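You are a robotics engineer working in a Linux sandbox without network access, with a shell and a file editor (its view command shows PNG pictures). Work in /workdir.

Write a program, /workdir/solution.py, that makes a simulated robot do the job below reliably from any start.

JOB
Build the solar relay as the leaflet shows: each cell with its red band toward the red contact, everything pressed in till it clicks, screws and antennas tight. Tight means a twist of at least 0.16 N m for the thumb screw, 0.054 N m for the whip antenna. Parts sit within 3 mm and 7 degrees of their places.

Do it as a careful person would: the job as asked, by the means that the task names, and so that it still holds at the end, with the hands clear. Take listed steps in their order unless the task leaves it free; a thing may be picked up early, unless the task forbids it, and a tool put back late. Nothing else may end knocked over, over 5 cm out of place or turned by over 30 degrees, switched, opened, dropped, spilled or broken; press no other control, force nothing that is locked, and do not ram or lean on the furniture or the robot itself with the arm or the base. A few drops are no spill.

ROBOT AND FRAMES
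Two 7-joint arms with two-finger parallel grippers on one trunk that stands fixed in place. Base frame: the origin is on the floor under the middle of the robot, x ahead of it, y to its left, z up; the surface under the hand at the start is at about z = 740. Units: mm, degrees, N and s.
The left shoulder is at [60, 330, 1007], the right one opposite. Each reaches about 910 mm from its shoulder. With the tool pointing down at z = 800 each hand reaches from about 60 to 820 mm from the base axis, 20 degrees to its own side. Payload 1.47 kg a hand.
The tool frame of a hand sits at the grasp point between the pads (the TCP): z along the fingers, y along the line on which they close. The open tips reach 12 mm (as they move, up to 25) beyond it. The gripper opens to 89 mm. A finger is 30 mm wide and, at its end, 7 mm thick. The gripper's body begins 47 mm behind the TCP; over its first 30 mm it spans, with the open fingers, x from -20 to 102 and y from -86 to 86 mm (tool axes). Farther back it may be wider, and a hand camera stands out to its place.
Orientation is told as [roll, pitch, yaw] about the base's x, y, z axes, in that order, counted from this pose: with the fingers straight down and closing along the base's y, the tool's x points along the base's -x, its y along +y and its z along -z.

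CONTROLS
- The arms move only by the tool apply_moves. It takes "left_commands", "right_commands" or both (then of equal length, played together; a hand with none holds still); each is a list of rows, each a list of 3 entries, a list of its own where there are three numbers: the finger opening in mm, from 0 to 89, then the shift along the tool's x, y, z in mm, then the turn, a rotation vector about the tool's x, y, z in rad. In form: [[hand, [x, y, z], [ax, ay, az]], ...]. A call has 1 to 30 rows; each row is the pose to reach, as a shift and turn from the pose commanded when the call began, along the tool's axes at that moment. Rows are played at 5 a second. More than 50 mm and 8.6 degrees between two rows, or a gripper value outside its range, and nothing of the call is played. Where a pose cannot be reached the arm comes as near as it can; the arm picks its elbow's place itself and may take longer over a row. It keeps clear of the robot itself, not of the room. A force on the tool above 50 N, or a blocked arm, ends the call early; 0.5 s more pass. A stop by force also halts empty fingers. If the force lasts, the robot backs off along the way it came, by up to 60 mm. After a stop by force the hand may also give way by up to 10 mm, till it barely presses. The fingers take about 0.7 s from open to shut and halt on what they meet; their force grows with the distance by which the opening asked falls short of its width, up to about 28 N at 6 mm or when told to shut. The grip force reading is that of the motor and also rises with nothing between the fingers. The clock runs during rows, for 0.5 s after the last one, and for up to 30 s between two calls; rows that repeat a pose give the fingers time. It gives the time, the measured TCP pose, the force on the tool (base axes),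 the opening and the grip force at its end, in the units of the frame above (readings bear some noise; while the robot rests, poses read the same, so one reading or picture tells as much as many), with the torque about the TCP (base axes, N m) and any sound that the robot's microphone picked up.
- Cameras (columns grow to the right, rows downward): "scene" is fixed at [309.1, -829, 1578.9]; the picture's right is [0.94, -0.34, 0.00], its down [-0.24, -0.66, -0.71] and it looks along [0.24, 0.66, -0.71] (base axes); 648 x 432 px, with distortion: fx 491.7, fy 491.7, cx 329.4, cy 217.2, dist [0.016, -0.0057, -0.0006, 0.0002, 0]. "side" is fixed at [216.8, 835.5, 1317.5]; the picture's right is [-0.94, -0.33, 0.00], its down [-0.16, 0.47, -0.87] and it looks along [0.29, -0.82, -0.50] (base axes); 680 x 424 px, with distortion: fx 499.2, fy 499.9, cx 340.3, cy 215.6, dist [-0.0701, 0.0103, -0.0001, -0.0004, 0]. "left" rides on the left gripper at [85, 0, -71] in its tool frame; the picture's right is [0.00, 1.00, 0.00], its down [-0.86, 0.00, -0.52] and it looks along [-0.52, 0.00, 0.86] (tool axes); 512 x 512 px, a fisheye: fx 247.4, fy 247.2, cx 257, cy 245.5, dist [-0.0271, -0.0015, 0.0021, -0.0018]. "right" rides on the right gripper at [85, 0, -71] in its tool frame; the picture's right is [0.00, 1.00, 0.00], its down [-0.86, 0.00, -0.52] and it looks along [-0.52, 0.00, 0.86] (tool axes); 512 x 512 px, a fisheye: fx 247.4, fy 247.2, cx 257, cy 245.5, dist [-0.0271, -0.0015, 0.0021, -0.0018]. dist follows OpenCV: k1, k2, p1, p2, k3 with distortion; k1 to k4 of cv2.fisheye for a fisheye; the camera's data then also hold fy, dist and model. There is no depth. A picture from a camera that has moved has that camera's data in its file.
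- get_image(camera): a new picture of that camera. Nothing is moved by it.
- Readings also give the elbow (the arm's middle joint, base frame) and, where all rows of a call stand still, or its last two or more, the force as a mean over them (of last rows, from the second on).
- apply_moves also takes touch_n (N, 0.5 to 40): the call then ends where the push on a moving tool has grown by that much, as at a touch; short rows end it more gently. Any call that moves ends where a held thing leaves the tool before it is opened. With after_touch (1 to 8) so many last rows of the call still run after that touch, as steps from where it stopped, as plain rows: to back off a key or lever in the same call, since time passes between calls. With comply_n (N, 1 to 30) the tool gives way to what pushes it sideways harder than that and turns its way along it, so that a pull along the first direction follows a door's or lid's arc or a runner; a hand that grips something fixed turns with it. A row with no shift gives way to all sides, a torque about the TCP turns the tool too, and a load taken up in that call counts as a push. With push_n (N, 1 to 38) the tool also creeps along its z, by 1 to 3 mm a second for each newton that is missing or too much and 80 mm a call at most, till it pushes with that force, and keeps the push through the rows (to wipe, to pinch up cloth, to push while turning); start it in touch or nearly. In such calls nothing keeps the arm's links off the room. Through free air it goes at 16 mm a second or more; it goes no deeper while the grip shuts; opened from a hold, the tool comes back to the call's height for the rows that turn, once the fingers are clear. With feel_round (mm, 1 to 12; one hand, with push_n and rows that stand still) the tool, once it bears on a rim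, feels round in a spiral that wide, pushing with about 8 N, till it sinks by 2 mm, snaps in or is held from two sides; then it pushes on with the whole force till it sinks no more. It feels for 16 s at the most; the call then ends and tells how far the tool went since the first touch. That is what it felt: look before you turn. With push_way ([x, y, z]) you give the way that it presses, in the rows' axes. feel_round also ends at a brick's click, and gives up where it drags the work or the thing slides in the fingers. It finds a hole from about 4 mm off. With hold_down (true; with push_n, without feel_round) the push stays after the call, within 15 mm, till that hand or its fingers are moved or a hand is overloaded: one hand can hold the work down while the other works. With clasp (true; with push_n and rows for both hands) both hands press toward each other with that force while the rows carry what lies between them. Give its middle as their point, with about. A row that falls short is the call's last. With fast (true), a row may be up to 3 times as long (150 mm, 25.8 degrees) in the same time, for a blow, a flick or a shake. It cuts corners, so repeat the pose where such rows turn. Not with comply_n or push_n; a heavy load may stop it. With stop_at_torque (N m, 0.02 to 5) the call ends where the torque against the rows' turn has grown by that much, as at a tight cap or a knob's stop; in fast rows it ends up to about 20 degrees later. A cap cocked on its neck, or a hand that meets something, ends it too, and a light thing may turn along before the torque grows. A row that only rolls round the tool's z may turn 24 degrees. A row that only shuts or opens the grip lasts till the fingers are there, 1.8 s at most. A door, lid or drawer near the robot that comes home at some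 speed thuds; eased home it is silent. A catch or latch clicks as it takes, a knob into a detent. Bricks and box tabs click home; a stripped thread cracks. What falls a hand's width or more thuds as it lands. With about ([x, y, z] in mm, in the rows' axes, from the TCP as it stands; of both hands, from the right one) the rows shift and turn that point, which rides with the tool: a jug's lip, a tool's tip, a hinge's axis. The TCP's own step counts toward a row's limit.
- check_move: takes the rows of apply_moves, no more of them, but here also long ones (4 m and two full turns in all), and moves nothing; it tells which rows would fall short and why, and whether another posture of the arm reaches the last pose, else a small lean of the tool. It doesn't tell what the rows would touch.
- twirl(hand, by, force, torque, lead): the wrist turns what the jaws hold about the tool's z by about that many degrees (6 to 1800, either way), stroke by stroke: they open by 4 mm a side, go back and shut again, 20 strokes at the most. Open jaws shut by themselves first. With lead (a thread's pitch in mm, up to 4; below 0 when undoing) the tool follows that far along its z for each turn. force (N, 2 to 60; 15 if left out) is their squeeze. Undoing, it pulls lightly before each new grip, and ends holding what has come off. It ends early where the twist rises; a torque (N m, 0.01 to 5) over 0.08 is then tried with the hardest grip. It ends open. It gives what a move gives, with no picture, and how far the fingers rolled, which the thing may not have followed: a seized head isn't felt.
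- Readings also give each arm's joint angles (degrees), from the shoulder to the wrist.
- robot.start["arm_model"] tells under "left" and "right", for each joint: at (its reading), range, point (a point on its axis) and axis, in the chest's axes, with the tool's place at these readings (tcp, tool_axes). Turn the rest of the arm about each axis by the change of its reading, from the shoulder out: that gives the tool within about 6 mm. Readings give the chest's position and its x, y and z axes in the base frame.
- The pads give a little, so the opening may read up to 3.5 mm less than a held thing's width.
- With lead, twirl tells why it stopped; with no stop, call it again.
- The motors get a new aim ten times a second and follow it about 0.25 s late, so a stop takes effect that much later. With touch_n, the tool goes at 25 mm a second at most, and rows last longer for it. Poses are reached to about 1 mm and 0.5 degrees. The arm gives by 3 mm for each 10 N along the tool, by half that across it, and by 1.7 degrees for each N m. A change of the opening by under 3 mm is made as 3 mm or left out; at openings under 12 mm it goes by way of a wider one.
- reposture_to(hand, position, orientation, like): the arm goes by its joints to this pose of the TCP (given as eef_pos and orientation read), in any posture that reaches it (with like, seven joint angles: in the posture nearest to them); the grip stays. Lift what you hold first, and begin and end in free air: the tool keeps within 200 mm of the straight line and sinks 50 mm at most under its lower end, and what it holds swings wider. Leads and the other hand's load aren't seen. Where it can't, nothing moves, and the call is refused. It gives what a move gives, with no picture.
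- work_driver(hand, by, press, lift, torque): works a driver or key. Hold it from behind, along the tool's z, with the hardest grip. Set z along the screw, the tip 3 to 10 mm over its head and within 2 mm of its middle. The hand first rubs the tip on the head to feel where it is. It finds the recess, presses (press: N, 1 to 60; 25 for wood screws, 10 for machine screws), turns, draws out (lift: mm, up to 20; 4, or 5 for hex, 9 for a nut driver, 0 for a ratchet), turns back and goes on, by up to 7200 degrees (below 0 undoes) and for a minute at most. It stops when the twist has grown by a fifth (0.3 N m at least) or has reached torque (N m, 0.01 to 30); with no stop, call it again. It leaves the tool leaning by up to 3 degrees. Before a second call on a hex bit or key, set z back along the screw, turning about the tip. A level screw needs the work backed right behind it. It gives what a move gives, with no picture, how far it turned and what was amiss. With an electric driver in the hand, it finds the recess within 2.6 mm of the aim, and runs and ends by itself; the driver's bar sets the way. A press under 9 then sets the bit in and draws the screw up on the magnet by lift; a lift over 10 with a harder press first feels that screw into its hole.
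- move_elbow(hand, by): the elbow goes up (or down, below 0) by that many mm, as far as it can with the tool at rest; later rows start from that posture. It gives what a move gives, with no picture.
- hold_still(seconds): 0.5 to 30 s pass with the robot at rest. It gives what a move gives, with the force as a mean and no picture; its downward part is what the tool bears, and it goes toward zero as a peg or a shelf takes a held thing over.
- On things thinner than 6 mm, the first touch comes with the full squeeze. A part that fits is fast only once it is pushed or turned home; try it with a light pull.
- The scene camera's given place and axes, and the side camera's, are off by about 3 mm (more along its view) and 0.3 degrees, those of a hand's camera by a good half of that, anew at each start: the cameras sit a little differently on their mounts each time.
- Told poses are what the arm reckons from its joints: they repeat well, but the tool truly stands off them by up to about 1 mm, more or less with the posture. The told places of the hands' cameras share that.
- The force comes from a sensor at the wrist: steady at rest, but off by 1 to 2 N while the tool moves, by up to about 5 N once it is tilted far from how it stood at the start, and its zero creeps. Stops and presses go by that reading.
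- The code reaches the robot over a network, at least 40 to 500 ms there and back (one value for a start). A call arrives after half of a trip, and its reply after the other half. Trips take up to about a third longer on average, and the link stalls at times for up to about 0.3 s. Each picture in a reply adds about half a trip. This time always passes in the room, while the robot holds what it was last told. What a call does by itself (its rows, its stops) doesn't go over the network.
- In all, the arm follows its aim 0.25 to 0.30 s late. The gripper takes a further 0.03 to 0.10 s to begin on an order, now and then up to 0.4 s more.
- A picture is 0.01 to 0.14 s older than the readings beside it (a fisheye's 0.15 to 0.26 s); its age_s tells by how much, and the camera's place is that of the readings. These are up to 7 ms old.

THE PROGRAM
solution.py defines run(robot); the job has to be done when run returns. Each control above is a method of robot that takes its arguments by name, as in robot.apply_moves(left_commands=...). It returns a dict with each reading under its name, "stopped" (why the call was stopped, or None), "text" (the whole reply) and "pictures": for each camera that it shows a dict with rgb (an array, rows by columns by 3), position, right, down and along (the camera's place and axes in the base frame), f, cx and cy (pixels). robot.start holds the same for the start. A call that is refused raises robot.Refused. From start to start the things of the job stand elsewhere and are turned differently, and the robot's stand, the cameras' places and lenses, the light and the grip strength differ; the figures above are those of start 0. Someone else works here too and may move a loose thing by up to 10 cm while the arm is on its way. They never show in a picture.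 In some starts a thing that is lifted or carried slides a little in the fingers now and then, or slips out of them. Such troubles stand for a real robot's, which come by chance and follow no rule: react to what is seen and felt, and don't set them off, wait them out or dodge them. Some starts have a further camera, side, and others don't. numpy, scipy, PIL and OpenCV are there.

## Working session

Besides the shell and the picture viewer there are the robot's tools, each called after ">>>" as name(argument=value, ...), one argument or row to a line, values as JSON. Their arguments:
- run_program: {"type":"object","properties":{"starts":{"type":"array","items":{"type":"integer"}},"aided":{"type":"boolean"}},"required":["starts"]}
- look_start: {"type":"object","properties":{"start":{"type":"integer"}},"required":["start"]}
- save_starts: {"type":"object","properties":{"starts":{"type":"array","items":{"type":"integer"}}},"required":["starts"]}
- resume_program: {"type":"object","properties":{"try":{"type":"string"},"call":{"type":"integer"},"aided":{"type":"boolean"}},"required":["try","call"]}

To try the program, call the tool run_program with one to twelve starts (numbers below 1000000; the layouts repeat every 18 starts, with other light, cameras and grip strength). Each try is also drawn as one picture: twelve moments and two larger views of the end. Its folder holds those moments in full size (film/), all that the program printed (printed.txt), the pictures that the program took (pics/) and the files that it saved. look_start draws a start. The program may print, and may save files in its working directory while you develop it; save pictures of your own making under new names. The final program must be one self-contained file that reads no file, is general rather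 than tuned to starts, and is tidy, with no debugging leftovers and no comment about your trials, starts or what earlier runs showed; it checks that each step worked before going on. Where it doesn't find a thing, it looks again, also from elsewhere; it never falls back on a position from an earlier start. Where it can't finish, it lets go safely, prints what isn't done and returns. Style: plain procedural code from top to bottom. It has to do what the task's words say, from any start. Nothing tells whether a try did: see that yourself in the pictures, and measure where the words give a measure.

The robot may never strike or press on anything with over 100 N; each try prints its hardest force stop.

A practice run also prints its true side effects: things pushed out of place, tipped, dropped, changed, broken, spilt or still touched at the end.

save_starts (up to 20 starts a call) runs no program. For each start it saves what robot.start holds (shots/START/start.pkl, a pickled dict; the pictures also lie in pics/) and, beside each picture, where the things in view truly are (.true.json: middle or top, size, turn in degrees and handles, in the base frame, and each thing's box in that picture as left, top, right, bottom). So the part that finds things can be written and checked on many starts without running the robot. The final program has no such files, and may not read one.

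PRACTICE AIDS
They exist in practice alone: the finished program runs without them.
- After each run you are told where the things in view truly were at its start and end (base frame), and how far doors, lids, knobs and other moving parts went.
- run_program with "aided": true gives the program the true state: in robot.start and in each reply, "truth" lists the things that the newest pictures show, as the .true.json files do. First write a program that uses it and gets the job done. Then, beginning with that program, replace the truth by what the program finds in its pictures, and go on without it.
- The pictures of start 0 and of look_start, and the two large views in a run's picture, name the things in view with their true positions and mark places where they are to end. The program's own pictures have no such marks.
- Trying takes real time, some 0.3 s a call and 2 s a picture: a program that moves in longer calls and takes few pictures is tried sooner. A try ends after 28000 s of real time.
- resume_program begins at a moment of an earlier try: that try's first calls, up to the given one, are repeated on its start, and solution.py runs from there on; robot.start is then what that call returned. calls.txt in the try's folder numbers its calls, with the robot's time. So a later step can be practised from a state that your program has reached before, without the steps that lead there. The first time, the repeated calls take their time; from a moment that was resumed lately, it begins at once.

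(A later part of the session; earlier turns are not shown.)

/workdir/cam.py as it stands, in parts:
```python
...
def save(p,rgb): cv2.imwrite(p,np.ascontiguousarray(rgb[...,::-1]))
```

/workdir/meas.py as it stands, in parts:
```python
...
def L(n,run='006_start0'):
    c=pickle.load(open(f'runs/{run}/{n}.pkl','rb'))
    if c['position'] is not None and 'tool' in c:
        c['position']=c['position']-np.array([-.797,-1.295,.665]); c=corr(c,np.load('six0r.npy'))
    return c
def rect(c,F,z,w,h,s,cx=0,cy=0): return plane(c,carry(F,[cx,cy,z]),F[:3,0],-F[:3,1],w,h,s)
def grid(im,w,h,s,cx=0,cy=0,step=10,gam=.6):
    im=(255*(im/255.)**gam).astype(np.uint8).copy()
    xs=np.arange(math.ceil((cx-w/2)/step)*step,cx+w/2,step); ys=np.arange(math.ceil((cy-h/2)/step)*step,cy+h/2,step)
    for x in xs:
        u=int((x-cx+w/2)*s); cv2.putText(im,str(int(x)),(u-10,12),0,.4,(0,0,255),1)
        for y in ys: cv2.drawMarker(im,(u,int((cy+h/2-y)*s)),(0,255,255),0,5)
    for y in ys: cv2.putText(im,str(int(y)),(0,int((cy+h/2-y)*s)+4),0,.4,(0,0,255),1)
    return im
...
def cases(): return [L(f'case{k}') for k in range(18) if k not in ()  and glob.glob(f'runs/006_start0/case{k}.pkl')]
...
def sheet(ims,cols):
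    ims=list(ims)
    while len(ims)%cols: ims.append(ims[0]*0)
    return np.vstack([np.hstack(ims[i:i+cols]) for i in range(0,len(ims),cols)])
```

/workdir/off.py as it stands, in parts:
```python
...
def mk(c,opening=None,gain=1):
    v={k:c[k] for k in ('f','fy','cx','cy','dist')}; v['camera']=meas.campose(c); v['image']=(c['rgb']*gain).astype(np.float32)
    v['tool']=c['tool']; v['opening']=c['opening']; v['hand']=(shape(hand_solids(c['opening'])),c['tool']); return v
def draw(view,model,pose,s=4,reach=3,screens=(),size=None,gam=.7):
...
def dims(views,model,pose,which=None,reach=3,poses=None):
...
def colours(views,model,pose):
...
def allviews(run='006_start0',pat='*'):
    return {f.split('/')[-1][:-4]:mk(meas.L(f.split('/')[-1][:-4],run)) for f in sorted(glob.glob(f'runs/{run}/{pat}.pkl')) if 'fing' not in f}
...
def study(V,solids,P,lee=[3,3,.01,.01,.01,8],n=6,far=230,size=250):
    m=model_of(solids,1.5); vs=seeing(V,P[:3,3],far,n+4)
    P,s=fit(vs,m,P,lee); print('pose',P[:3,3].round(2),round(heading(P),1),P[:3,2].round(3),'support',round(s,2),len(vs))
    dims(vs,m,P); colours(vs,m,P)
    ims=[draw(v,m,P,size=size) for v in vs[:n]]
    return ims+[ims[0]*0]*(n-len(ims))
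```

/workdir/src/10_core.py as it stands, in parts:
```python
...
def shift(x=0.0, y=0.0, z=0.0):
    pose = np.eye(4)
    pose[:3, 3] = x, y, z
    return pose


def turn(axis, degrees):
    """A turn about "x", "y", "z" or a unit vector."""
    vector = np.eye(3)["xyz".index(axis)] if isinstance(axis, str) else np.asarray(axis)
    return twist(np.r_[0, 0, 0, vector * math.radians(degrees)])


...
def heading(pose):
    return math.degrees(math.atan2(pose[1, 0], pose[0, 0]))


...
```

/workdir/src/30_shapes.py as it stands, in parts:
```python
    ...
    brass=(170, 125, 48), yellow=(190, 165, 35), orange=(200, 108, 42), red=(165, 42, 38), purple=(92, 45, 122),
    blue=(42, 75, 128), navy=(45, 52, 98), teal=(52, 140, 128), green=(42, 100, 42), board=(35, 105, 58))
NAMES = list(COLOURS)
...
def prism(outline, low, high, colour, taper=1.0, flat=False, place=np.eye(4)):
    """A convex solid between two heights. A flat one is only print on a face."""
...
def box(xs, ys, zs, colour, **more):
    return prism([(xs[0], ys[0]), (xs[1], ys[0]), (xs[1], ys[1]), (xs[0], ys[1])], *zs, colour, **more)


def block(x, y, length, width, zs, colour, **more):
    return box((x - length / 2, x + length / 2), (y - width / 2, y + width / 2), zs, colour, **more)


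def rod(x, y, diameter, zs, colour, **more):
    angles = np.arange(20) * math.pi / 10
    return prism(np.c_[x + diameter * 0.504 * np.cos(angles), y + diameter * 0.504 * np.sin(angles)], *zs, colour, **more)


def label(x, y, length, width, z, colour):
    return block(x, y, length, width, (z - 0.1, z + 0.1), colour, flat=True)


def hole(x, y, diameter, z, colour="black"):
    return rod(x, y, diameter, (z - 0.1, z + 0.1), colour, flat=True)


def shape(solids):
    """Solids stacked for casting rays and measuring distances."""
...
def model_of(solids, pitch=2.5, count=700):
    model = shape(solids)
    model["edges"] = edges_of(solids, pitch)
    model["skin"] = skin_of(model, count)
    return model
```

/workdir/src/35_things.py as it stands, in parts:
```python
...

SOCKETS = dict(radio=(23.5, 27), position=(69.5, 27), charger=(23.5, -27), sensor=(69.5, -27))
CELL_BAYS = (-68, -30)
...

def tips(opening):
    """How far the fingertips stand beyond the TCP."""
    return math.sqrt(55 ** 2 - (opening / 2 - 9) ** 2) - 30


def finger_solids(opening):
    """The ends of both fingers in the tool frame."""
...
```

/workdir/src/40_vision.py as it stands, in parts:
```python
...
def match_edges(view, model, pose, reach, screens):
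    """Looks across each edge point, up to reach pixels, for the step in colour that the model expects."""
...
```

View /workdir/v/a.png

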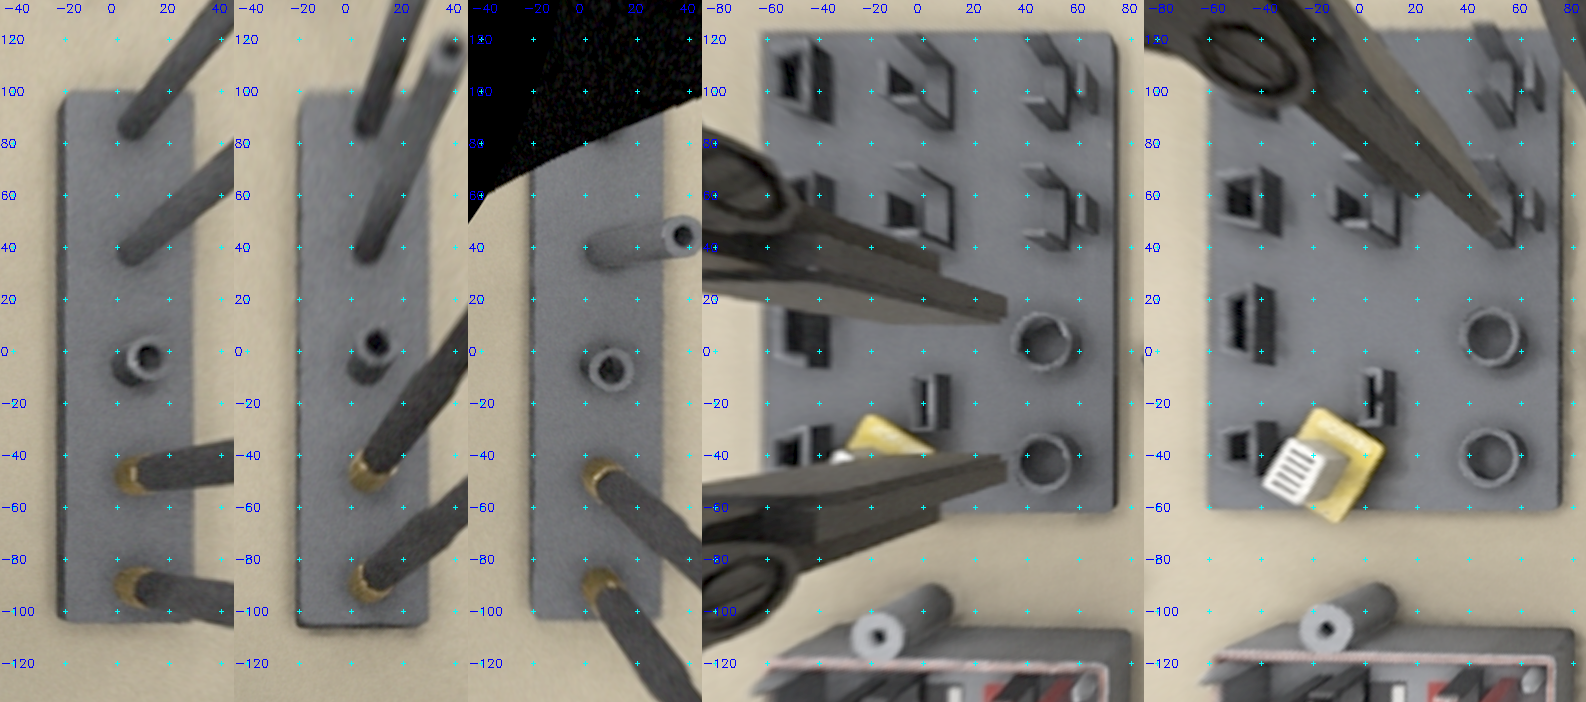

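View /workdir/v/b.png

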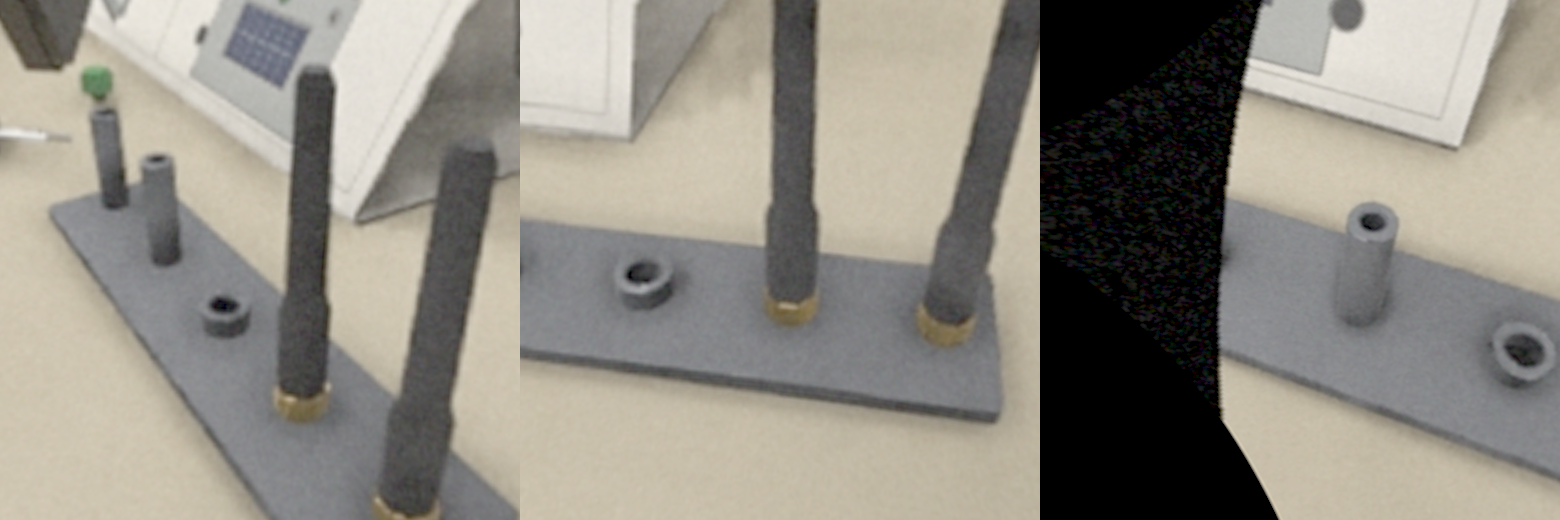

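```bash
cd /workdir && python - <<'E'
s=open('src/35_things.py').read()
a=s.index('SOCKETS ='); b=s.index('def tips')
new='''SOCKETS = dict(radio=(23, 27), position=(67, 27), charger=(23, -27), sensor=(67, -27))
PLUGS = dict(radio=(20, 15, 9), position=(16, 11, 11), charger=(23, 18, 6), sensor=(15, 9, 9))
CELL_BAYS = (-68, -30)
KEEPER_POSTS = ((-49, 22), (-49, -22))
RINGS = ((-11, 44), (-11, -44))
FUSE_SLOT = (-49, -48)
EARS = ((-103, -20), (103, -20))
JACKS = ((-75, 40), (75, 40))
VENT = (0, 45)
RACK_PEGS = (-45, -87)


def wedge(x, y, measures, margin, zs, colour, **more):
    """A module's keyed plug, or with a margin its socket."""
    wide, narrow, deep = (measure / 2 + margin for measure in measures)
    return prism([(x - narrow, y - deep), (x + narrow, y - deep), (x + wide, y + deep), (x - wide, y + deep)],
                 *zs, colour, **more)


def module(name, colour, can, can_colour, height):
    return [wedge(0, 0, PLUGS[name], 0, (0, 8), "black"), block(0, 0, 28, 32, (8, 9.6), colour),
            block(0, 1.5, *can, (9.6, height), can_colour)]


def case_solids():
    solids = [block(0, 0, 190, 120, (0, 4), "slate"), box((2, 88), (-49, 49), (4, 8), "board")]
    for side in (-1, 1):
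        solids += [block(0, side * 58.5, 190, 3, (4, 19), "slate"), block(side * 93.5, 0, 3, 114, (4, 19), "slate"),
                   block(0, side * 58.5, 190, 3, (19, 20), "pink"), block(side * 93.5, 0, 3, 114, (19, 20), "pink")]
        solids += [rod(end * 88.5, side * 53.5, 6, (4, 27), "slate") for end in (-1, 1)]
    for x, y in EARS:
        solids += [rod(x, y, 17, (0, 20), "grey"), hole(x, y, 5.5, 20)]
    for x, y in RINGS:
        solids += [rod(x, y, 22, (4, 15.5), "white"), hole(x, y, 17, 15.5, "slate")]
    for x in CELL_BAYS:
        solids += [label(x, 11, 14, 14, 4, "red"), label(x, -11, 14, 14, 4, "black"), label(x, -7.5, 10, 5, 4.1, "white"),
                   block(x, 35.5, 18, 5, (4, 27), "red"), block(x, -35.5, 18, 5, (4, 27), "black")]
        solids += [block(x, y, 24, 8, (4, 12), "black") for y in (-22, 22)]
    for x, y in KEEPER_POSTS:
        solids += [block(x, y, 10, 10, (4, 27), "black"), block(x, y, 5.5, 5.5, (27, 36), "black")]
    for name, (x, y) in SOCKETS.items():
        solids += [wedge(x, y, PLUGS[name], 2, (8, 15.5), "black")]
    return solids + [block(*FUSE_SLOT, 22.5, 8, (4, 18), "black")]


def lid_solids():
    solids = [block(0, 0, 190, 120, (0, 30), "grey"), block(0, 0, 24, 18, (30, 50), "grey"),
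              rod(*VENT, 16, (30, 36.5), "grey"), hole(*VENT, 10.5, 36.5, "grey")]
    for x, y in EARS:
        solids += [rod(x, y, 17, (0, 30), "grey"), hole(x, y, 6.5, 30)]
    for x, y in JACKS:
        solids += [rod(x, y, 10, (30, 32), "brass"), rod(x, y, 6, (32, 38), "brass")]
    return solids


def tray_solids():
    nests = [block(-50, y, 14, 22, (6, 13), "slate") for y in (-70, -22, 26, 74)]
    nests += [block(x, y, 14, 22, (6, 20), "slate") for x in (-4, 44) for y in (23, 70)]
    nests += [rod(44, y, 22, (6, 14), "slate") for y in (-26, -73)] + [block(-2, -49, 8, 22, (6, 13), "slate")]
    return [block(0, 0, 136, 184, (0, 6), "slate")] + nests


def all_solids():
    return dict(
        case=case_solids(), lid=lid_solids(), tray=tray_solids(),
        radio=module("radio", "blue", (16, 17), "steel", 18.6),
        position=module("position", "purple", (17, 17), "steel", 18.6),
        charger=module("charger", "red", (16, 16), "black", 19.6),
        sensor=module("sensor", "yellow", (14, 18), "steel", 19.6),
        cell=[rod(0, 0, 18, (-32.5, -19.5), "teal"), rod(0, 0, 18, (-19.5, -12.5), "black"),
              rod(0, 0, 18, (-12.5, 12.5), "teal"), rod(0, 0, 18, (12.5, 19.5), "red"), rod(0, 0, 18, (19.5, 32.5), "teal"),
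              hole(0, 0, 13, 32.5, "steel"), hole(0, 0, 13, -32.5, "steel")],
        fuse=[block(0, 0, 16, 3, (0, 7.5), "steel"), block(0, 0, 19, 6, (7.5, 20), "orange")],
        capsule=[rod(0, 0, 16, (0, 4.3), "cream"), rod(0, 0, 16, (4.3, 6.8), "navy"), rod(0, 0, 16, (6.8, 23.2), "cream"),
                 rod(0, 0, 16, (23.2, 25.7), "navy"), rod(0, 0, 16, (25.7, 30), "cream")],
        keeper=[block(0, 0, 62, 13, (0, 12), "white")],
        screw=[rod(0, 0, 5, (0, 40), "steel"), rod(0, 0, 23, (40, 52), "black")],
        vent=[rod(0, 0, 8.5, (0, 6), "green"), rod(0, 0, 18, (6, 16), "green"), rod(0, 0, 18, (16, 18), "green", taper=0.83)],
        panel=[block(0, 0, 30, 24, (0, 12), "black"), block(0, 0, 110, 56, (12, 20), "black"), label(0, 0, 107, 53, 20, "navy")],
        antenna=[rod(0, 0, 14, (0, 7), "brass"), rod(0, 0, 13, (7, 32), "black"), rod(0, 0, 11, (32, 97), "black", taper=0.85)],
        rack=[block(0, 0, 50, 204, (0, 6), "slate"), rod(0, 88, 11, (6, 50), "slate"), rod(0, 41, 11, (6, 50), "slate"),
              rod(0, -3, 14, (6, 13), "slate")],
    )


'''
open('src/35_things.py','w').write(s[:a]+new+s[b:])
s=open('src/30_shapes.py').read().replace('board=(35, 105, 58))','board=(35, 105, 58),\n    pink=(185, 145, 135))'); open('src/30_shapes.py','w').write(s)
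E
cat > t.py <<'E'
from off import *
V=allviews(); S=all_solids(); ims=[]
ims+=study(V,S['rack'],shift(715,-356,740),far=260,size=375,n=4)
ims+=study(V,S['antenna'],shift(715,-401,746),[3,3,2,1,1,1],far=260,size=375,n=4)
ims+=study(V,S['lid'],shift(442,-395,740)@turn('z',-138),far=260,size=375,n=4)
ims+=study(V,S['tray'],shift(566,131,740),far=300,size=375,n=4)
save('v/a.png',sheet(ims,4))
E
python t.py
```

```text
pose [ 715.53 -356.36  740.  ] -0.0 [ 0. -0.  1.] support 0.55 4
 0 slate  mid    0.1    0.6 size  49.6 205.3 z  -0.1   5.5 | d [ 0.3 -0.1 -0.1 -0.1  1.2 -0.5] w 525
 1 slate  mid    0.4   88.7 size  10.9  11.8 z   6.1  49.7 | d [ 0.5  0.3  0.1  0.2  1.  -0.3] w 45
 2 slate  mid    0.3   40.7 size  11.3  11.6 z   6.0  49.9 | d [ 0.2 -0.5  0.   0.4  0.  -0.1] w 36
 3 slate  mid   -0.0   -3.2 size  14.8  15.1 z   5.9  13.1 | d [-0.3 -0.6 -0.1  0.3  0.3  0.1] w 10
    slate 971 [[30, 29, 28], [63, 63, 64], [76, 77, 79]] fit 0.64
pose [ 716.22 -402.19  743.05] 0.2 [-0.011  0.007  1.   ] support 0.45 3
 0 brass  mid    0.1   -0.2 size  13.5  13.8 z   0.3   7.0 | d [ 0.4 -0.1  0.3 -0.2 -0.4  0. ] w 10
 1 black  mid   -0.0   -0.0 size  12.8  13.6 z   7.1  31.9 | d [ 0.1 -0.3  0.1 -0.2  0.3 -0.1] w 57
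 2 black  mid    0.4   -0.2 size   9.9  10.3 z  32.1  97.0 | d [ 1.   0.2  0.1 -0.2 -0.6  0. ] w 194
    brass 62 [[48, 39, 24], [51, 44, 32], [60, 55, 45]] fit 0.01
    black 589 [[20, 19, 18], [30, 28, 28], [53, 47, 37]] fit 0.81
pose [ 441.34 -394.83  739.99] -137.9 [ 0. -0.  1.] support 0.36 8
 0 grey   mid   -0.1    0.4 size 189.0 118.7 z  -1.1  29.6 | d [ 0.4  1.1 -1.1 -0.6 -0.2 -0.4] w 953
 1 grey   mid   -0.5    0.1 size  24.6  17.9 z  29.1  49.9 | d [-0.8  0.1 -0.9 -0.2  0.  -0.1] w 65
 2 grey   mid   -0.1   45.1 size  15.5  15.7 z  30.0  36.6 | d [ 0.2  0.3 -0.  -0.4 -0.1  0.1] w 43
 3 grey   mid   -0.1   44.9 size  10.4  10.8 z  36.4  37.0 | d [-0.  -0.2  0.  -0.2  0.   0.4] w 15
 4 grey   mid -103.2  -19.7 size  16.8  16.3 z  -0.1  29.8 | d [ 0.   0.7 -0.1 -0.3 -0.2 -0.2] w 104
 5 black  mid -103.0  -20.1 size   6.0   6.6 z  29.9  29.7 | d [ 0.3 -0.1  0.  -0.3 -0.1 -0.4] w 84
 6 grey   mid  103.1  -20.0 size  16.7  16.7 z  -0.1  29.7 | d [ 0.3  0.2 -0.1 -0.2 -0.2 -0.3] w 92
 7 black  mid  103.0  -20.0 size   5.8   6.0 z  29.9  29.3 | d [ 0.4  0.3  0.  -0.4 -0.3 -0.8] w 78
 8 brass  mid  -74.1   40.3 size   9.9   9.8 z  30.0  31.8 | d [ 0.9  0.4 -0.   0.8  0.2 -0.2] w 25
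 9 brass  mid  -74.4   40.0 size   5.9   6.0 z  32.3  37.7 | d [ 0.7 -0.   0.3  0.6 -0.  -0.3] w 14
10 brass  mid   74.2   40.0 size   9.9  10.0 z  30.0  31.8 | d [-0.7  0.  -0.  -0.9 -0.  -0.2] w 22
11 brass  mid   74.6   40.0 size   5.3   5.7 z  32.2  37.8 | d [-0.   0.2  0.2 -0.8 -0.2 -0.2] w 15
    grey 1951 [[115, 115, 112], [130, 130, 126], [157, 158, 156]] fit 0.74
    brass 12 [[132, 100, 53], [131, 126, 115], [192, 169, 125]] fit 0.17
pose [566.97 131.9  740.  ] -0.0 [0. 0. 1.] support 0.37 8
 0 slate  mid   -0.0   -0.5 size 135.9 183.5 z   0.5   5.4 | d [ 0.  -0.2  0.5 -0.1 -0.7 -0.6] w 663
 1 slate  mid  -49.9  -70.0 size  13.7  21.7 z   6.0  13.1 | d [ 0.3  0.1  0.  -0.  -0.1  0.1] w 20
 2 slate  mid  -50.1  -22.4 size  14.1  22.0 z   5.9  12.7 | d [-0.1 -0.4 -0.1 -0.  -0.4 -0.3] w 23
 3 slate  mid  -49.5   25.9 size  13.6  22.2 z   6.2  13.3 | d [ 0.8 -0.2  0.2  0.3  0.   0.3] w 13
 4 slate  mid  -50.0   74.0 size  14.1  21.8 z   6.0  12.3 | d [-0.   0.1  0.   0.1 -0.1 -0.7] w 18
 5 slate  mid   -3.9   23.1 size  14.7  21.9 z   6.4  19.7 | d [-0.2  0.1  0.4  0.5  0.  -0.3] w 23
 6 slate  mid   -3.8   70.0 size  13.7  21.9 z   6.2  19.7 | d [ 0.3  0.   0.2  0.1 -0.1 -0.3] w 15
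 7 slate  mid   44.0   23.0 size  14.1  21.6 z   6.3  19.9 | d [-0.   0.3  0.3  0.1 -0.2 -0.1] w 25
 8 slate  mid   44.5   69.6 size  14.0  20.8 z   6.4  19.1 | d [ 0.5  0.2  0.4  0.5 -1.  -0.9] w 29
 9 slate  mid   44.3  -26.2 size  21.9  22.0 z   6.2  12.7 | d [ 0.4 -0.1  0.2  0.2 -0.4 -1.3] w 25
10 slate  mid   44.8  -73.5 size  22.3  21.7 z   6.1  14.3 | d [ 0.7 -0.3  0.1  0.8 -0.8  0.3] w 21
11 slate  mid   -1.4  -49.0 size   8.3  22.1 z   6.2  13.3 | d [ 0.4 -0.1  0.2  0.7 -0.   0.3] w 12
    slate 1708 [[32, 32, 32], [78, 79, 80], [142, 129, 101]] fit 0.48
```

View /workdir/v/a.png

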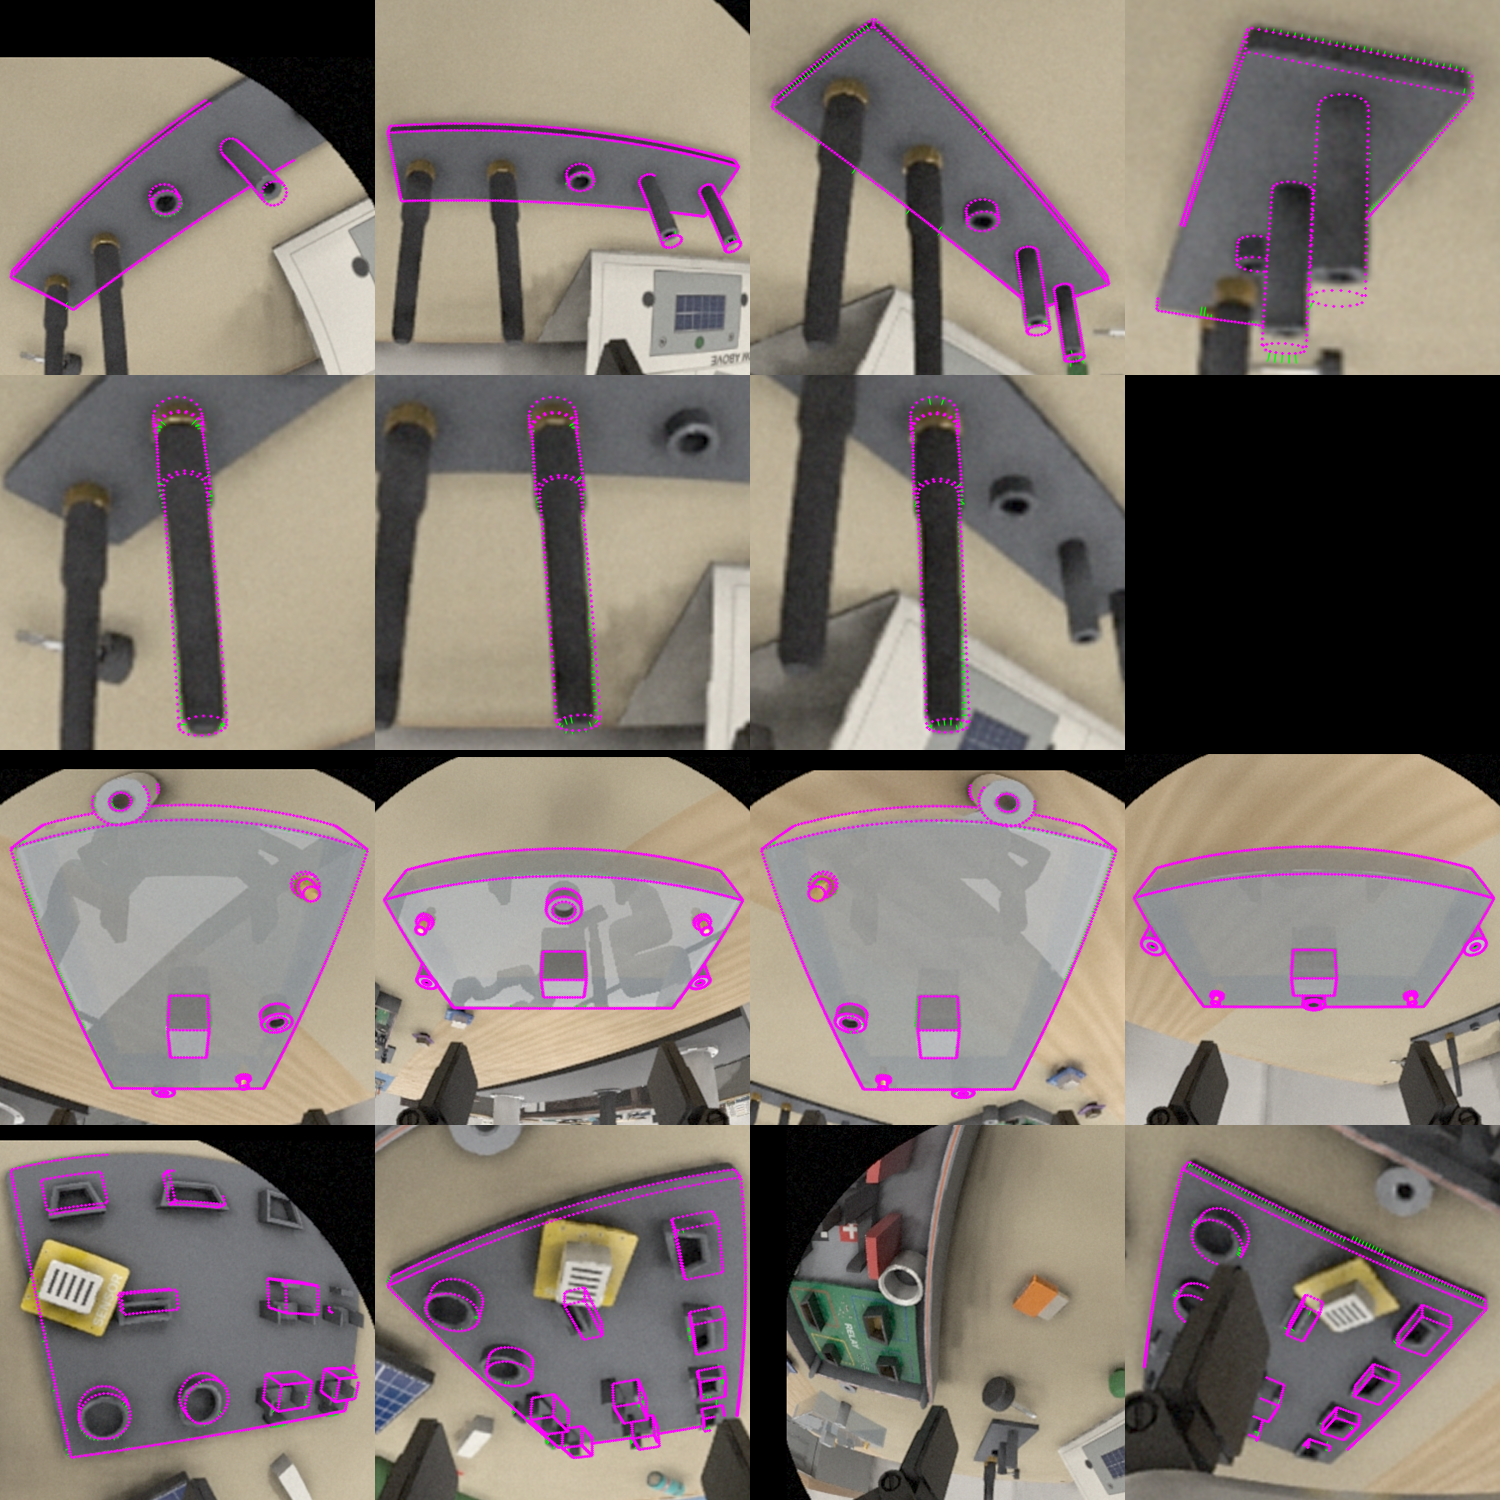

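```bash
cd /workdir && cat > t.py <<'E'
from off import *
S=all_solids(); V=[mk(c) for c in meas.cases()]; m=model_of(S['case'],2)
P,s=fit(V,m,meas.CASE,[5,5,.01,.01,.01,3]); print(s,P[:3,3],heading(P),P[:3,2])
dims(V,m,P); colours(V,m,P)
save('v/a.png',np.hstack([draw(V[k],m,P,size=800) for k in (4,12)]))
E
python t.py
```

```text
0.42808284206050984 [ 578.35110589 -104.69691211  739.99187834] -90.95398603401985 [-1.20097276e-05 -6.06045587e-05  9.99999998e-01]
 0 slate  mid   -0.0    0.2 size 189.8 119.7 z  -0.3   4.6 | d [ 0.1  0.4 -0.3 -0.1  0.1  0.6] w 58
 1 board  mid   44.2    0.0 size  84.4  96.3 z   6.2   8.5 | d [ 0.   0.9  2.2 -1.6 -0.8  0.5] w 456
 2 slate  mid   -0.7  -58.5 size 188.7   3.3 z   2.6  19.7 | d [-0.  -0.1 -1.4 -1.3  0.2  0.7] w 433
 3 slate  mid  -93.5    0.0 size   2.9 114.0 z   4.1  19.3 | d [-0.  -0.   0.1 -0.1  0.   0.3] w 261
 4 pink   mid    0.1  -58.5 size 189.7   3.2 z  19.5  19.5 | d [ 0.2 -0.1  0.5 -0.1  0.1 -0.5] w 1228
 5 pink   mid  -93.6   -0.2 size   3.0 114.0 z  19.3  19.5 | d [-0.1 -0.1  0.3 -0.  -0.2 -0.5] w 720
 6 slate  mid  -88.3  -53.5 size   5.7   5.1 z   4.1  24.8 | d [ 0.4  0.5  0.1  0.1 -0.5 -2.2] w 66
 7 slate  mid   88.7  -53.7 size   5.8   5.5 z   4.1  24.8 | d [ 0.3  0.1  0.1  0.  -0.5 -2.2] w 66
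 8 slate  mid    0.1   58.4 size 189.8   2.9 z   4.1  19.3 | d [ 0.2 -0.1  0.1  0.  -0.2  0.3] w 637
 9 slate  mid   93.2   -0.0 size   2.2 114.0 z   3.2  19.1 | d [ 0.1 -0.  -0.8 -0.7  0.   0.1] w 344
10 pink   mid    0.2   58.5 size 188.8   3.1 z  19.4  19.4 | d [ 0.8 -0.1  0.4 -0.3  0.1 -0.6] w 1686
11 pink   mid   93.6    0.1 size   3.1 113.9 z  19.2  19.3 | d [ 0.1  0.1  0.2  0.2  0.  -0.7] w 855
12 slate  mid  -88.4   53.4 size   5.6   5.7 z   4.1  25.2 | d [ 0.4  0.1  0.1 -0.1 -0.2 -1.8] w 75
13 slate  mid   88.5   53.5 size   5.9   5.6 z   4.1  25.0 | d [ 0.1  0.2  0.1 -0.1 -0.3 -2. ] w 71
14 grey   mid -103.0  -20.0 size  17.9  17.8 z  -0.1  20.3 | d [-0.4 -0.3 -0.1  0.4  0.3  0.3] w 155
15 black  mid -103.0  -20.0 size   5.3   5.2 z  19.9  19.5 | d [ 0.1  0.2  0.  -0.1 -0.2 -0.6] w 178
16 grey   mid  103.3  -20.0 size  17.8  18.1 z  -0.0  19.8 | d [-0.1 -0.4 -0.   0.6  0.5 -0.2] w 123
17 black  mid  103.2  -19.8 size   5.3   5.1 z  19.9  19.3 | d [ 0.3  0.4  0.   0.  -0.  -0.8] w 174
18 white  mid  -11.0   44.1 size  22.5  22.4 z   4.4  15.8 | d [-0.1 -0.   0.4  0.2  0.2  0.3] w 178
19 slate  mid  -11.0   44.0 size  16.7  16.6 z  15.4  15.0 | d [ 0.2  0.3  0.  -0.2 -0.2 -0.6] w 115
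20 white  mid  -10.9  -44.0 size  22.4  22.4 z   4.3  16.0 | d [-0.1 -0.1  0.3  0.2  0.1  0.5] w 170
21 slate  mid  -10.9  -44.0 size  16.8  16.7 z  15.4  15.1 | d [ 0.3  0.3  0.  -0.1 -0.2 -0.5] w 118
22 red    mid  -68.0   11.2 size  13.7  14.0 z   3.9   4.1 | d [ 0.2  0.2  0.  -0.1  0.1 -0. ] w 67
23 black  mid  -68.0  -11.1 size  13.6  14.2 z   3.9   4.1 | d [ 0.2 -0.2  0.  -0.2 -0.  -0. ] w 145
24 white  mid  -68.0   -7.3 size  10.0   4.7 z   4.0   4.1 | d [-0.1  0.3  0.  -0.   0.  -0.1] w 92
25 red    mid  -68.0   35.9 size  18.1   6.0 z   4.0  25.8 | d [-0.  -0.1 -0.   0.1  1.  -1.2] w 94
26 black  mid  -67.9  -36.2 size  18.0   5.4 z   4.1  26.4 | d [ 0.  -0.9  0.1  0.1 -0.5 -0.6] w 145
27 black  mid  -68.2  -22.0 size  24.1   7.6 z   3.7  11.8 | d [-0.3  0.2 -0.3 -0.2 -0.2 -0.2] w 112
28 black  mid  -68.0   22.1 size  24.1   7.6 z   4.2  12.2 | d [-0.1  0.2  0.2  0.  -0.1  0.2] w 111
29 red    mid  -30.0   11.2 size  13.7  14.1 z   3.9   4.1 | d [ 0.2  0.2  0.  -0.1  0.2 -0. ] w 83
30 black  mid  -30.0  -11.3 size  13.6  14.5 z   3.9   4.0 | d [ 0.2 -0.5  0.  -0.1 -0.  -0.1] w 182
31 white  mid  -30.0   -7.3 size  10.0   4.8 z   4.0   4.1 | d [-0.   0.3  0.   0.   0.1 -0.1] w 123
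32 red    mid  -30.1   36.1 size  18.1   6.0 z   3.7  25.6 | d [-0.2  0.1 -0.3 -0.   1.  -1.4] w 106
33 black  mid  -30.0  -36.0 size  17.7   5.6 z   3.7  26.4 | d [ 0.1 -0.8 -0.3 -0.2 -0.2 -0.6] w 160
34 black  mid  -29.6  -22.0 size  24.0   7.7 z   4.1  11.6 | d [ 0.4  0.1  0.1  0.5 -0.1 -0.4] w 191
35 black  mid  -30.0   22.1 size  25.0   7.8 z   4.2  12.2 | d [-0.5  0.2  0.2  0.5  0.1  0.2] w 185
36 black  mid  -49.0   22.0 size  10.3   9.8 z   4.1  26.7 | d [-0.1  0.1  0.1  0.1 -0.1 -0.3] w 176
37 black  mid  -48.7   22.0 size   5.0   5.5 z  26.4  35.7 | d [ 0.5  0.  -0.6  0.1  0.1 -0.3] w 52
38 black  mid  -48.9  -22.1 size   9.9   9.9 z   4.1  26.5 | d [ 0.2 -0.   0.1  0.  -0.1 -0.5] w 162
39 black  mid  -48.7  -22.2 size   5.5   5.4 z  26.8  35.7 | d [ 0.2 -0.2 -0.2  0.3 -0.3 -0.3] w 48
40 black  mid   22.3   26.2 size  24.3  13.2 z   8.7  15.8 | d [-0.9 -0.9  0.7 -0.6 -0.7  0.3] w 170
41 black  mid   66.3   26.3 size  21.1  15.2 z   8.4  15.8 | d [-1.3 -0.8  0.4 -0.2 -0.6  0.3] w 131
42 black  mid   22.7  -25.8 size  26.2   9.9 z   8.3  15.7 | d [ 0.1  1.3  0.3 -0.7  1.2  0.2] w 144
43 black  mid   66.5  -25.8 size  19.2  12.0 z   8.5  15.7 | d [-0.6  1.7  0.5 -0.4  0.7  0.2] w 119
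44 black  mid  -48.8  -47.2 size  21.8   7.1 z   4.0  18.5 | d [ 0.5  1.2  0.  -0.2  0.3  0.5] w 179
    slate 1138 [[30, 29, 29], [65, 64, 63], [122, 108, 106]] fit 0.48
    board 777 [[31, 63, 46], [55, 92, 68], [96, 121, 96]] fit 0.45
    pink 197 [[58, 57, 52], [122, 108, 100], [152, 130, 120]] fit 0.53
    grey 91 [[44, 56, 47], [123, 122, 122], [142, 141, 140]] fit 0.62
    black 448 [[17, 18, 15], [38, 37, 34], [75, 73, 59]] fit 0.69
    white 105 [[50, 50, 47], [121, 96, 90], [176, 172, 164]] fit 0.26
    red 74 [[49, 27, 27], [131, 48, 45], [154, 73, 70]] fit 0.57
```

View /workdir/v/a.png

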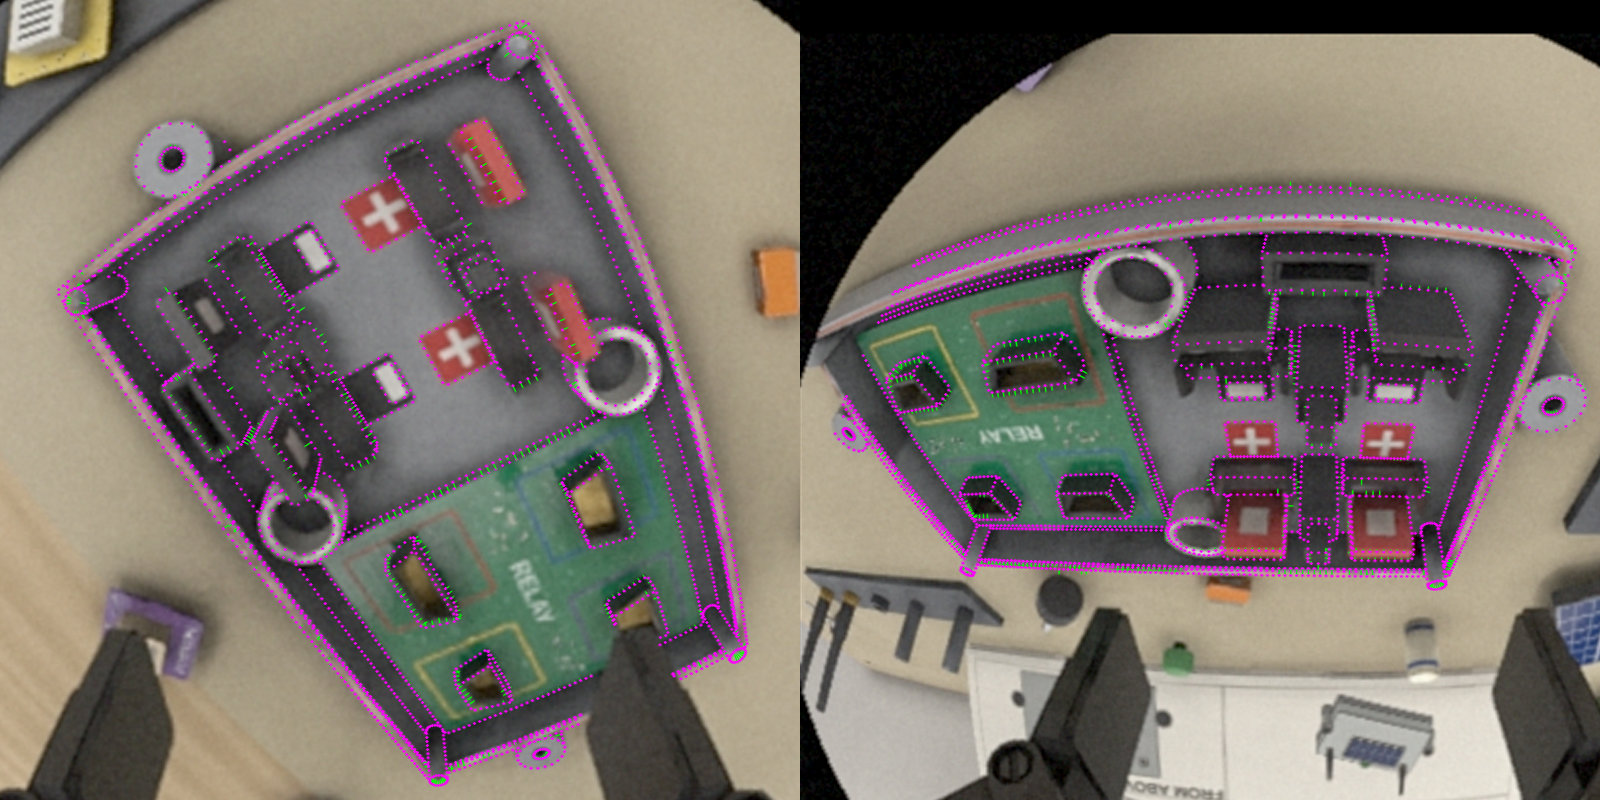

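```bash
cd /workdir && cat > t.py <<'E'
from off import *
cs=meas.cases(); C=shift(578.35,-104.7,740)@turn('z',-90.95)
def med(ks,z,w,h,s,cx,cy,step=5): return meas.grid(np.mean([meas.rect(cs[k],C,z,w,h,s,cx,cy) for k in ks],0),w,h,s,cx,cy,step,.5)
a=[med([1,3,5,7,9,11],z,96,100,6,44,0,10) for z in (8.5,15.7)]
b=np.vstack([med([0,2,10,12],18.3,40,25,12,-49,-47),med([0,2,10,4,8],36,40,25,12,-49,-22)])
save('v/a.png',np.hstack(a+[b]))
E
python t.py
```

```text
(no output)
```

View /workdir/v/a.png

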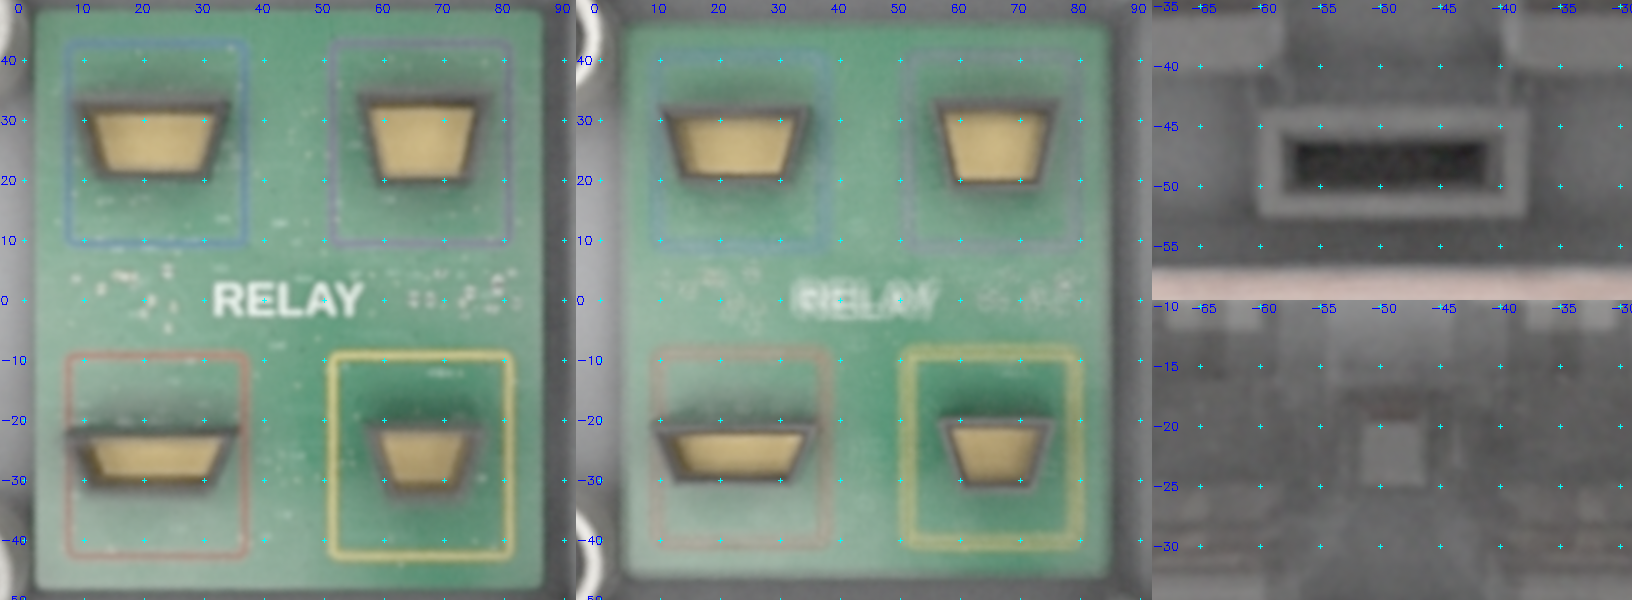

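```bash
cd /workdir && python - <<'E'
s=open('src/35_things.py').read()
s=s.replace("radio=(23, 27), position=(67, 27), charger=(23, -27), sensor=(67, -27)","radio=(22, 26), position=(66, 26), charger=(22, -26), sensor=(66, -26)")
s=s.replace("radio=(20, 15, 9), position=(16, 11, 11), charger=(23, 18, 6), sensor=(15, 9, 9)","radio=(21, 15, 9), position=(17, 11, 11), charger=(23, 16, 6), sensor=(15, 8, 8)")
s=s.replace('box((2, 88), (-49, 49), (4, 8), "board")','box((2, 86), (-48, 48), (6.5, 8.5), "board")')
s=s.replace('[block(0, 0, 190, 120, (0, 4), "slate"), box','[block(0, 0, 190, 120, (0, 4), "slate"), box')
s=s.replace('''(4, 19), "slate"), block(side * 93.5, 0, 3, 114, (4, 19), "slate"),
                   block(0, side * 58.5, 190, 3, (19, 20), "pink"), block(side * 93.5, 0, 3, 114, (19, 20), "pink")]''','''(0, 19.5), "slate"), block(side * 93.5, 0, 3, 114, (0, 19.5), "slate"),
                   label(0, side * 58.5, 190, 3, 19.5, "pink"), label(side * 93.5, 0, 3, 114, 19.5, "pink")]''')
s=s.replace('block(0, 0, 190, 120, (0, 4), "slate")','block(0, 0, 184, 114, (0, 4), "slate")')
s=s.replace('6, (4, 27), "slate") for end','5.6, (4, 25), "slate") for end').replace('rod(x, y, 17, (0, 20), "grey"), hole(x, y, 5.5, 20)','rod(x, y, 18, (0, 20), "grey"), hole(x, y, 5.3, 20)')
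s=s.replace('rod(x, y, 22, (4, 15.5), "white"), hole(x, y, 17, 15.5, "slate")','rod(x, y, 22.3, (4, 15.6), "white"), hole(x, y, 16.7, 15.6, "slate")')
s=s.replace('block(x, 35.5, 18, 5, (4, 27), "red"), block(x, -35.5, 18, 5, (4, 27), "black")','block(x, 36, 18, 6, (4, 26), "red"), block(x, -36, 18, 6, (4, 26), "black")')
s=s.replace('block(x, y, 5.5, 5.5, (27, 36)','block(x, y, 5.2, 5.2, (27, 36)').replace('2, (8, 15.5), "black")','2, (8.5, 15.7), "black")').replace('22.5, 8, (4, 18)','22.4, 9, (4, 18.3)')
s=s.replace('JACKS = ((-75, 40), (75, 40))','JACKS = ((-74, 40), (74, 40))').replace('hole(x, y, 6.5, 30)','hole(x, y, 6, 30)')
s=s.replace('block(0, 0, 50, 204, (0, 6), "slate"), rod(0, 88, 11, (6, 50), "slate"), rod(0, 41, 11, (6, 50), "slate"),\n              rod(0, -3, 14, (6, 13), "slate")','block(0, 0, 50, 206, (0, 5.5), "slate"), rod(0, 88, 11.5, (5.5, 46), "slate"),\n              rod(0, 40, 11.5, (5.5, 46), "slate"), rod(0, -4, 15, (5.5, 13), "slate")').replace('RACK_PEGS = (-45, -87)','RACK_PEGS = (-46, -88)')
s=s.replace('rod(0, 0, 13, (7, 32), "black"), rod(0, 0, 11, (32, 97), "black", taper=0.85)','rod(0, 0, 13, (7, 30), "black"), rod(0, 0, 10.2, (30, 94), "black", taper=0.88)').replace('block(0, 0, 136, 184, (0, 6)','block(0, 0, 136, 184, (0, 5.5)')
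open('src/35_things.py','w').write(s)
E
cat > t.py <<'E'
from off import *
ims=[]
for n in (89,60,30,15):
    c=meas.L(f'fing{n}'); v=mk(c); v['hand']=(shape([box((0,1),(0,1),(-999,-998),'black')]),c['tool']); print(c['opening'])
    m=model_of(finger_solids(c['opening']),1.5)
    f=match_edges(v,m,c['tool'],3,[])
    s=4; lo=np.array([60 if n>50 else 170,250]); im=cv2.warpAffine(v['image'],np.array([[s,0,-lo[0]*s],[0,s,-lo[1]*s]],float),(1600 if n>50 else 800,440),flags=cv2.INTER_CUBIC)
    im=(255*(np.clip(im,0,255)/255)**.45).astype(np.uint8)
    for p in f['places']: cv2.circle(im,tuple(((p-lo)*s*16).astype(int)),14,(255,0,255),-1,cv2.LINE_AA,4)
    ims.append(im)
save('v/a.png',np.vstack([ims[0],ims[1],np.hstack(ims[2:])]))
E
python t.py
```

```text
88.8
60.1
30.0
14.8
```

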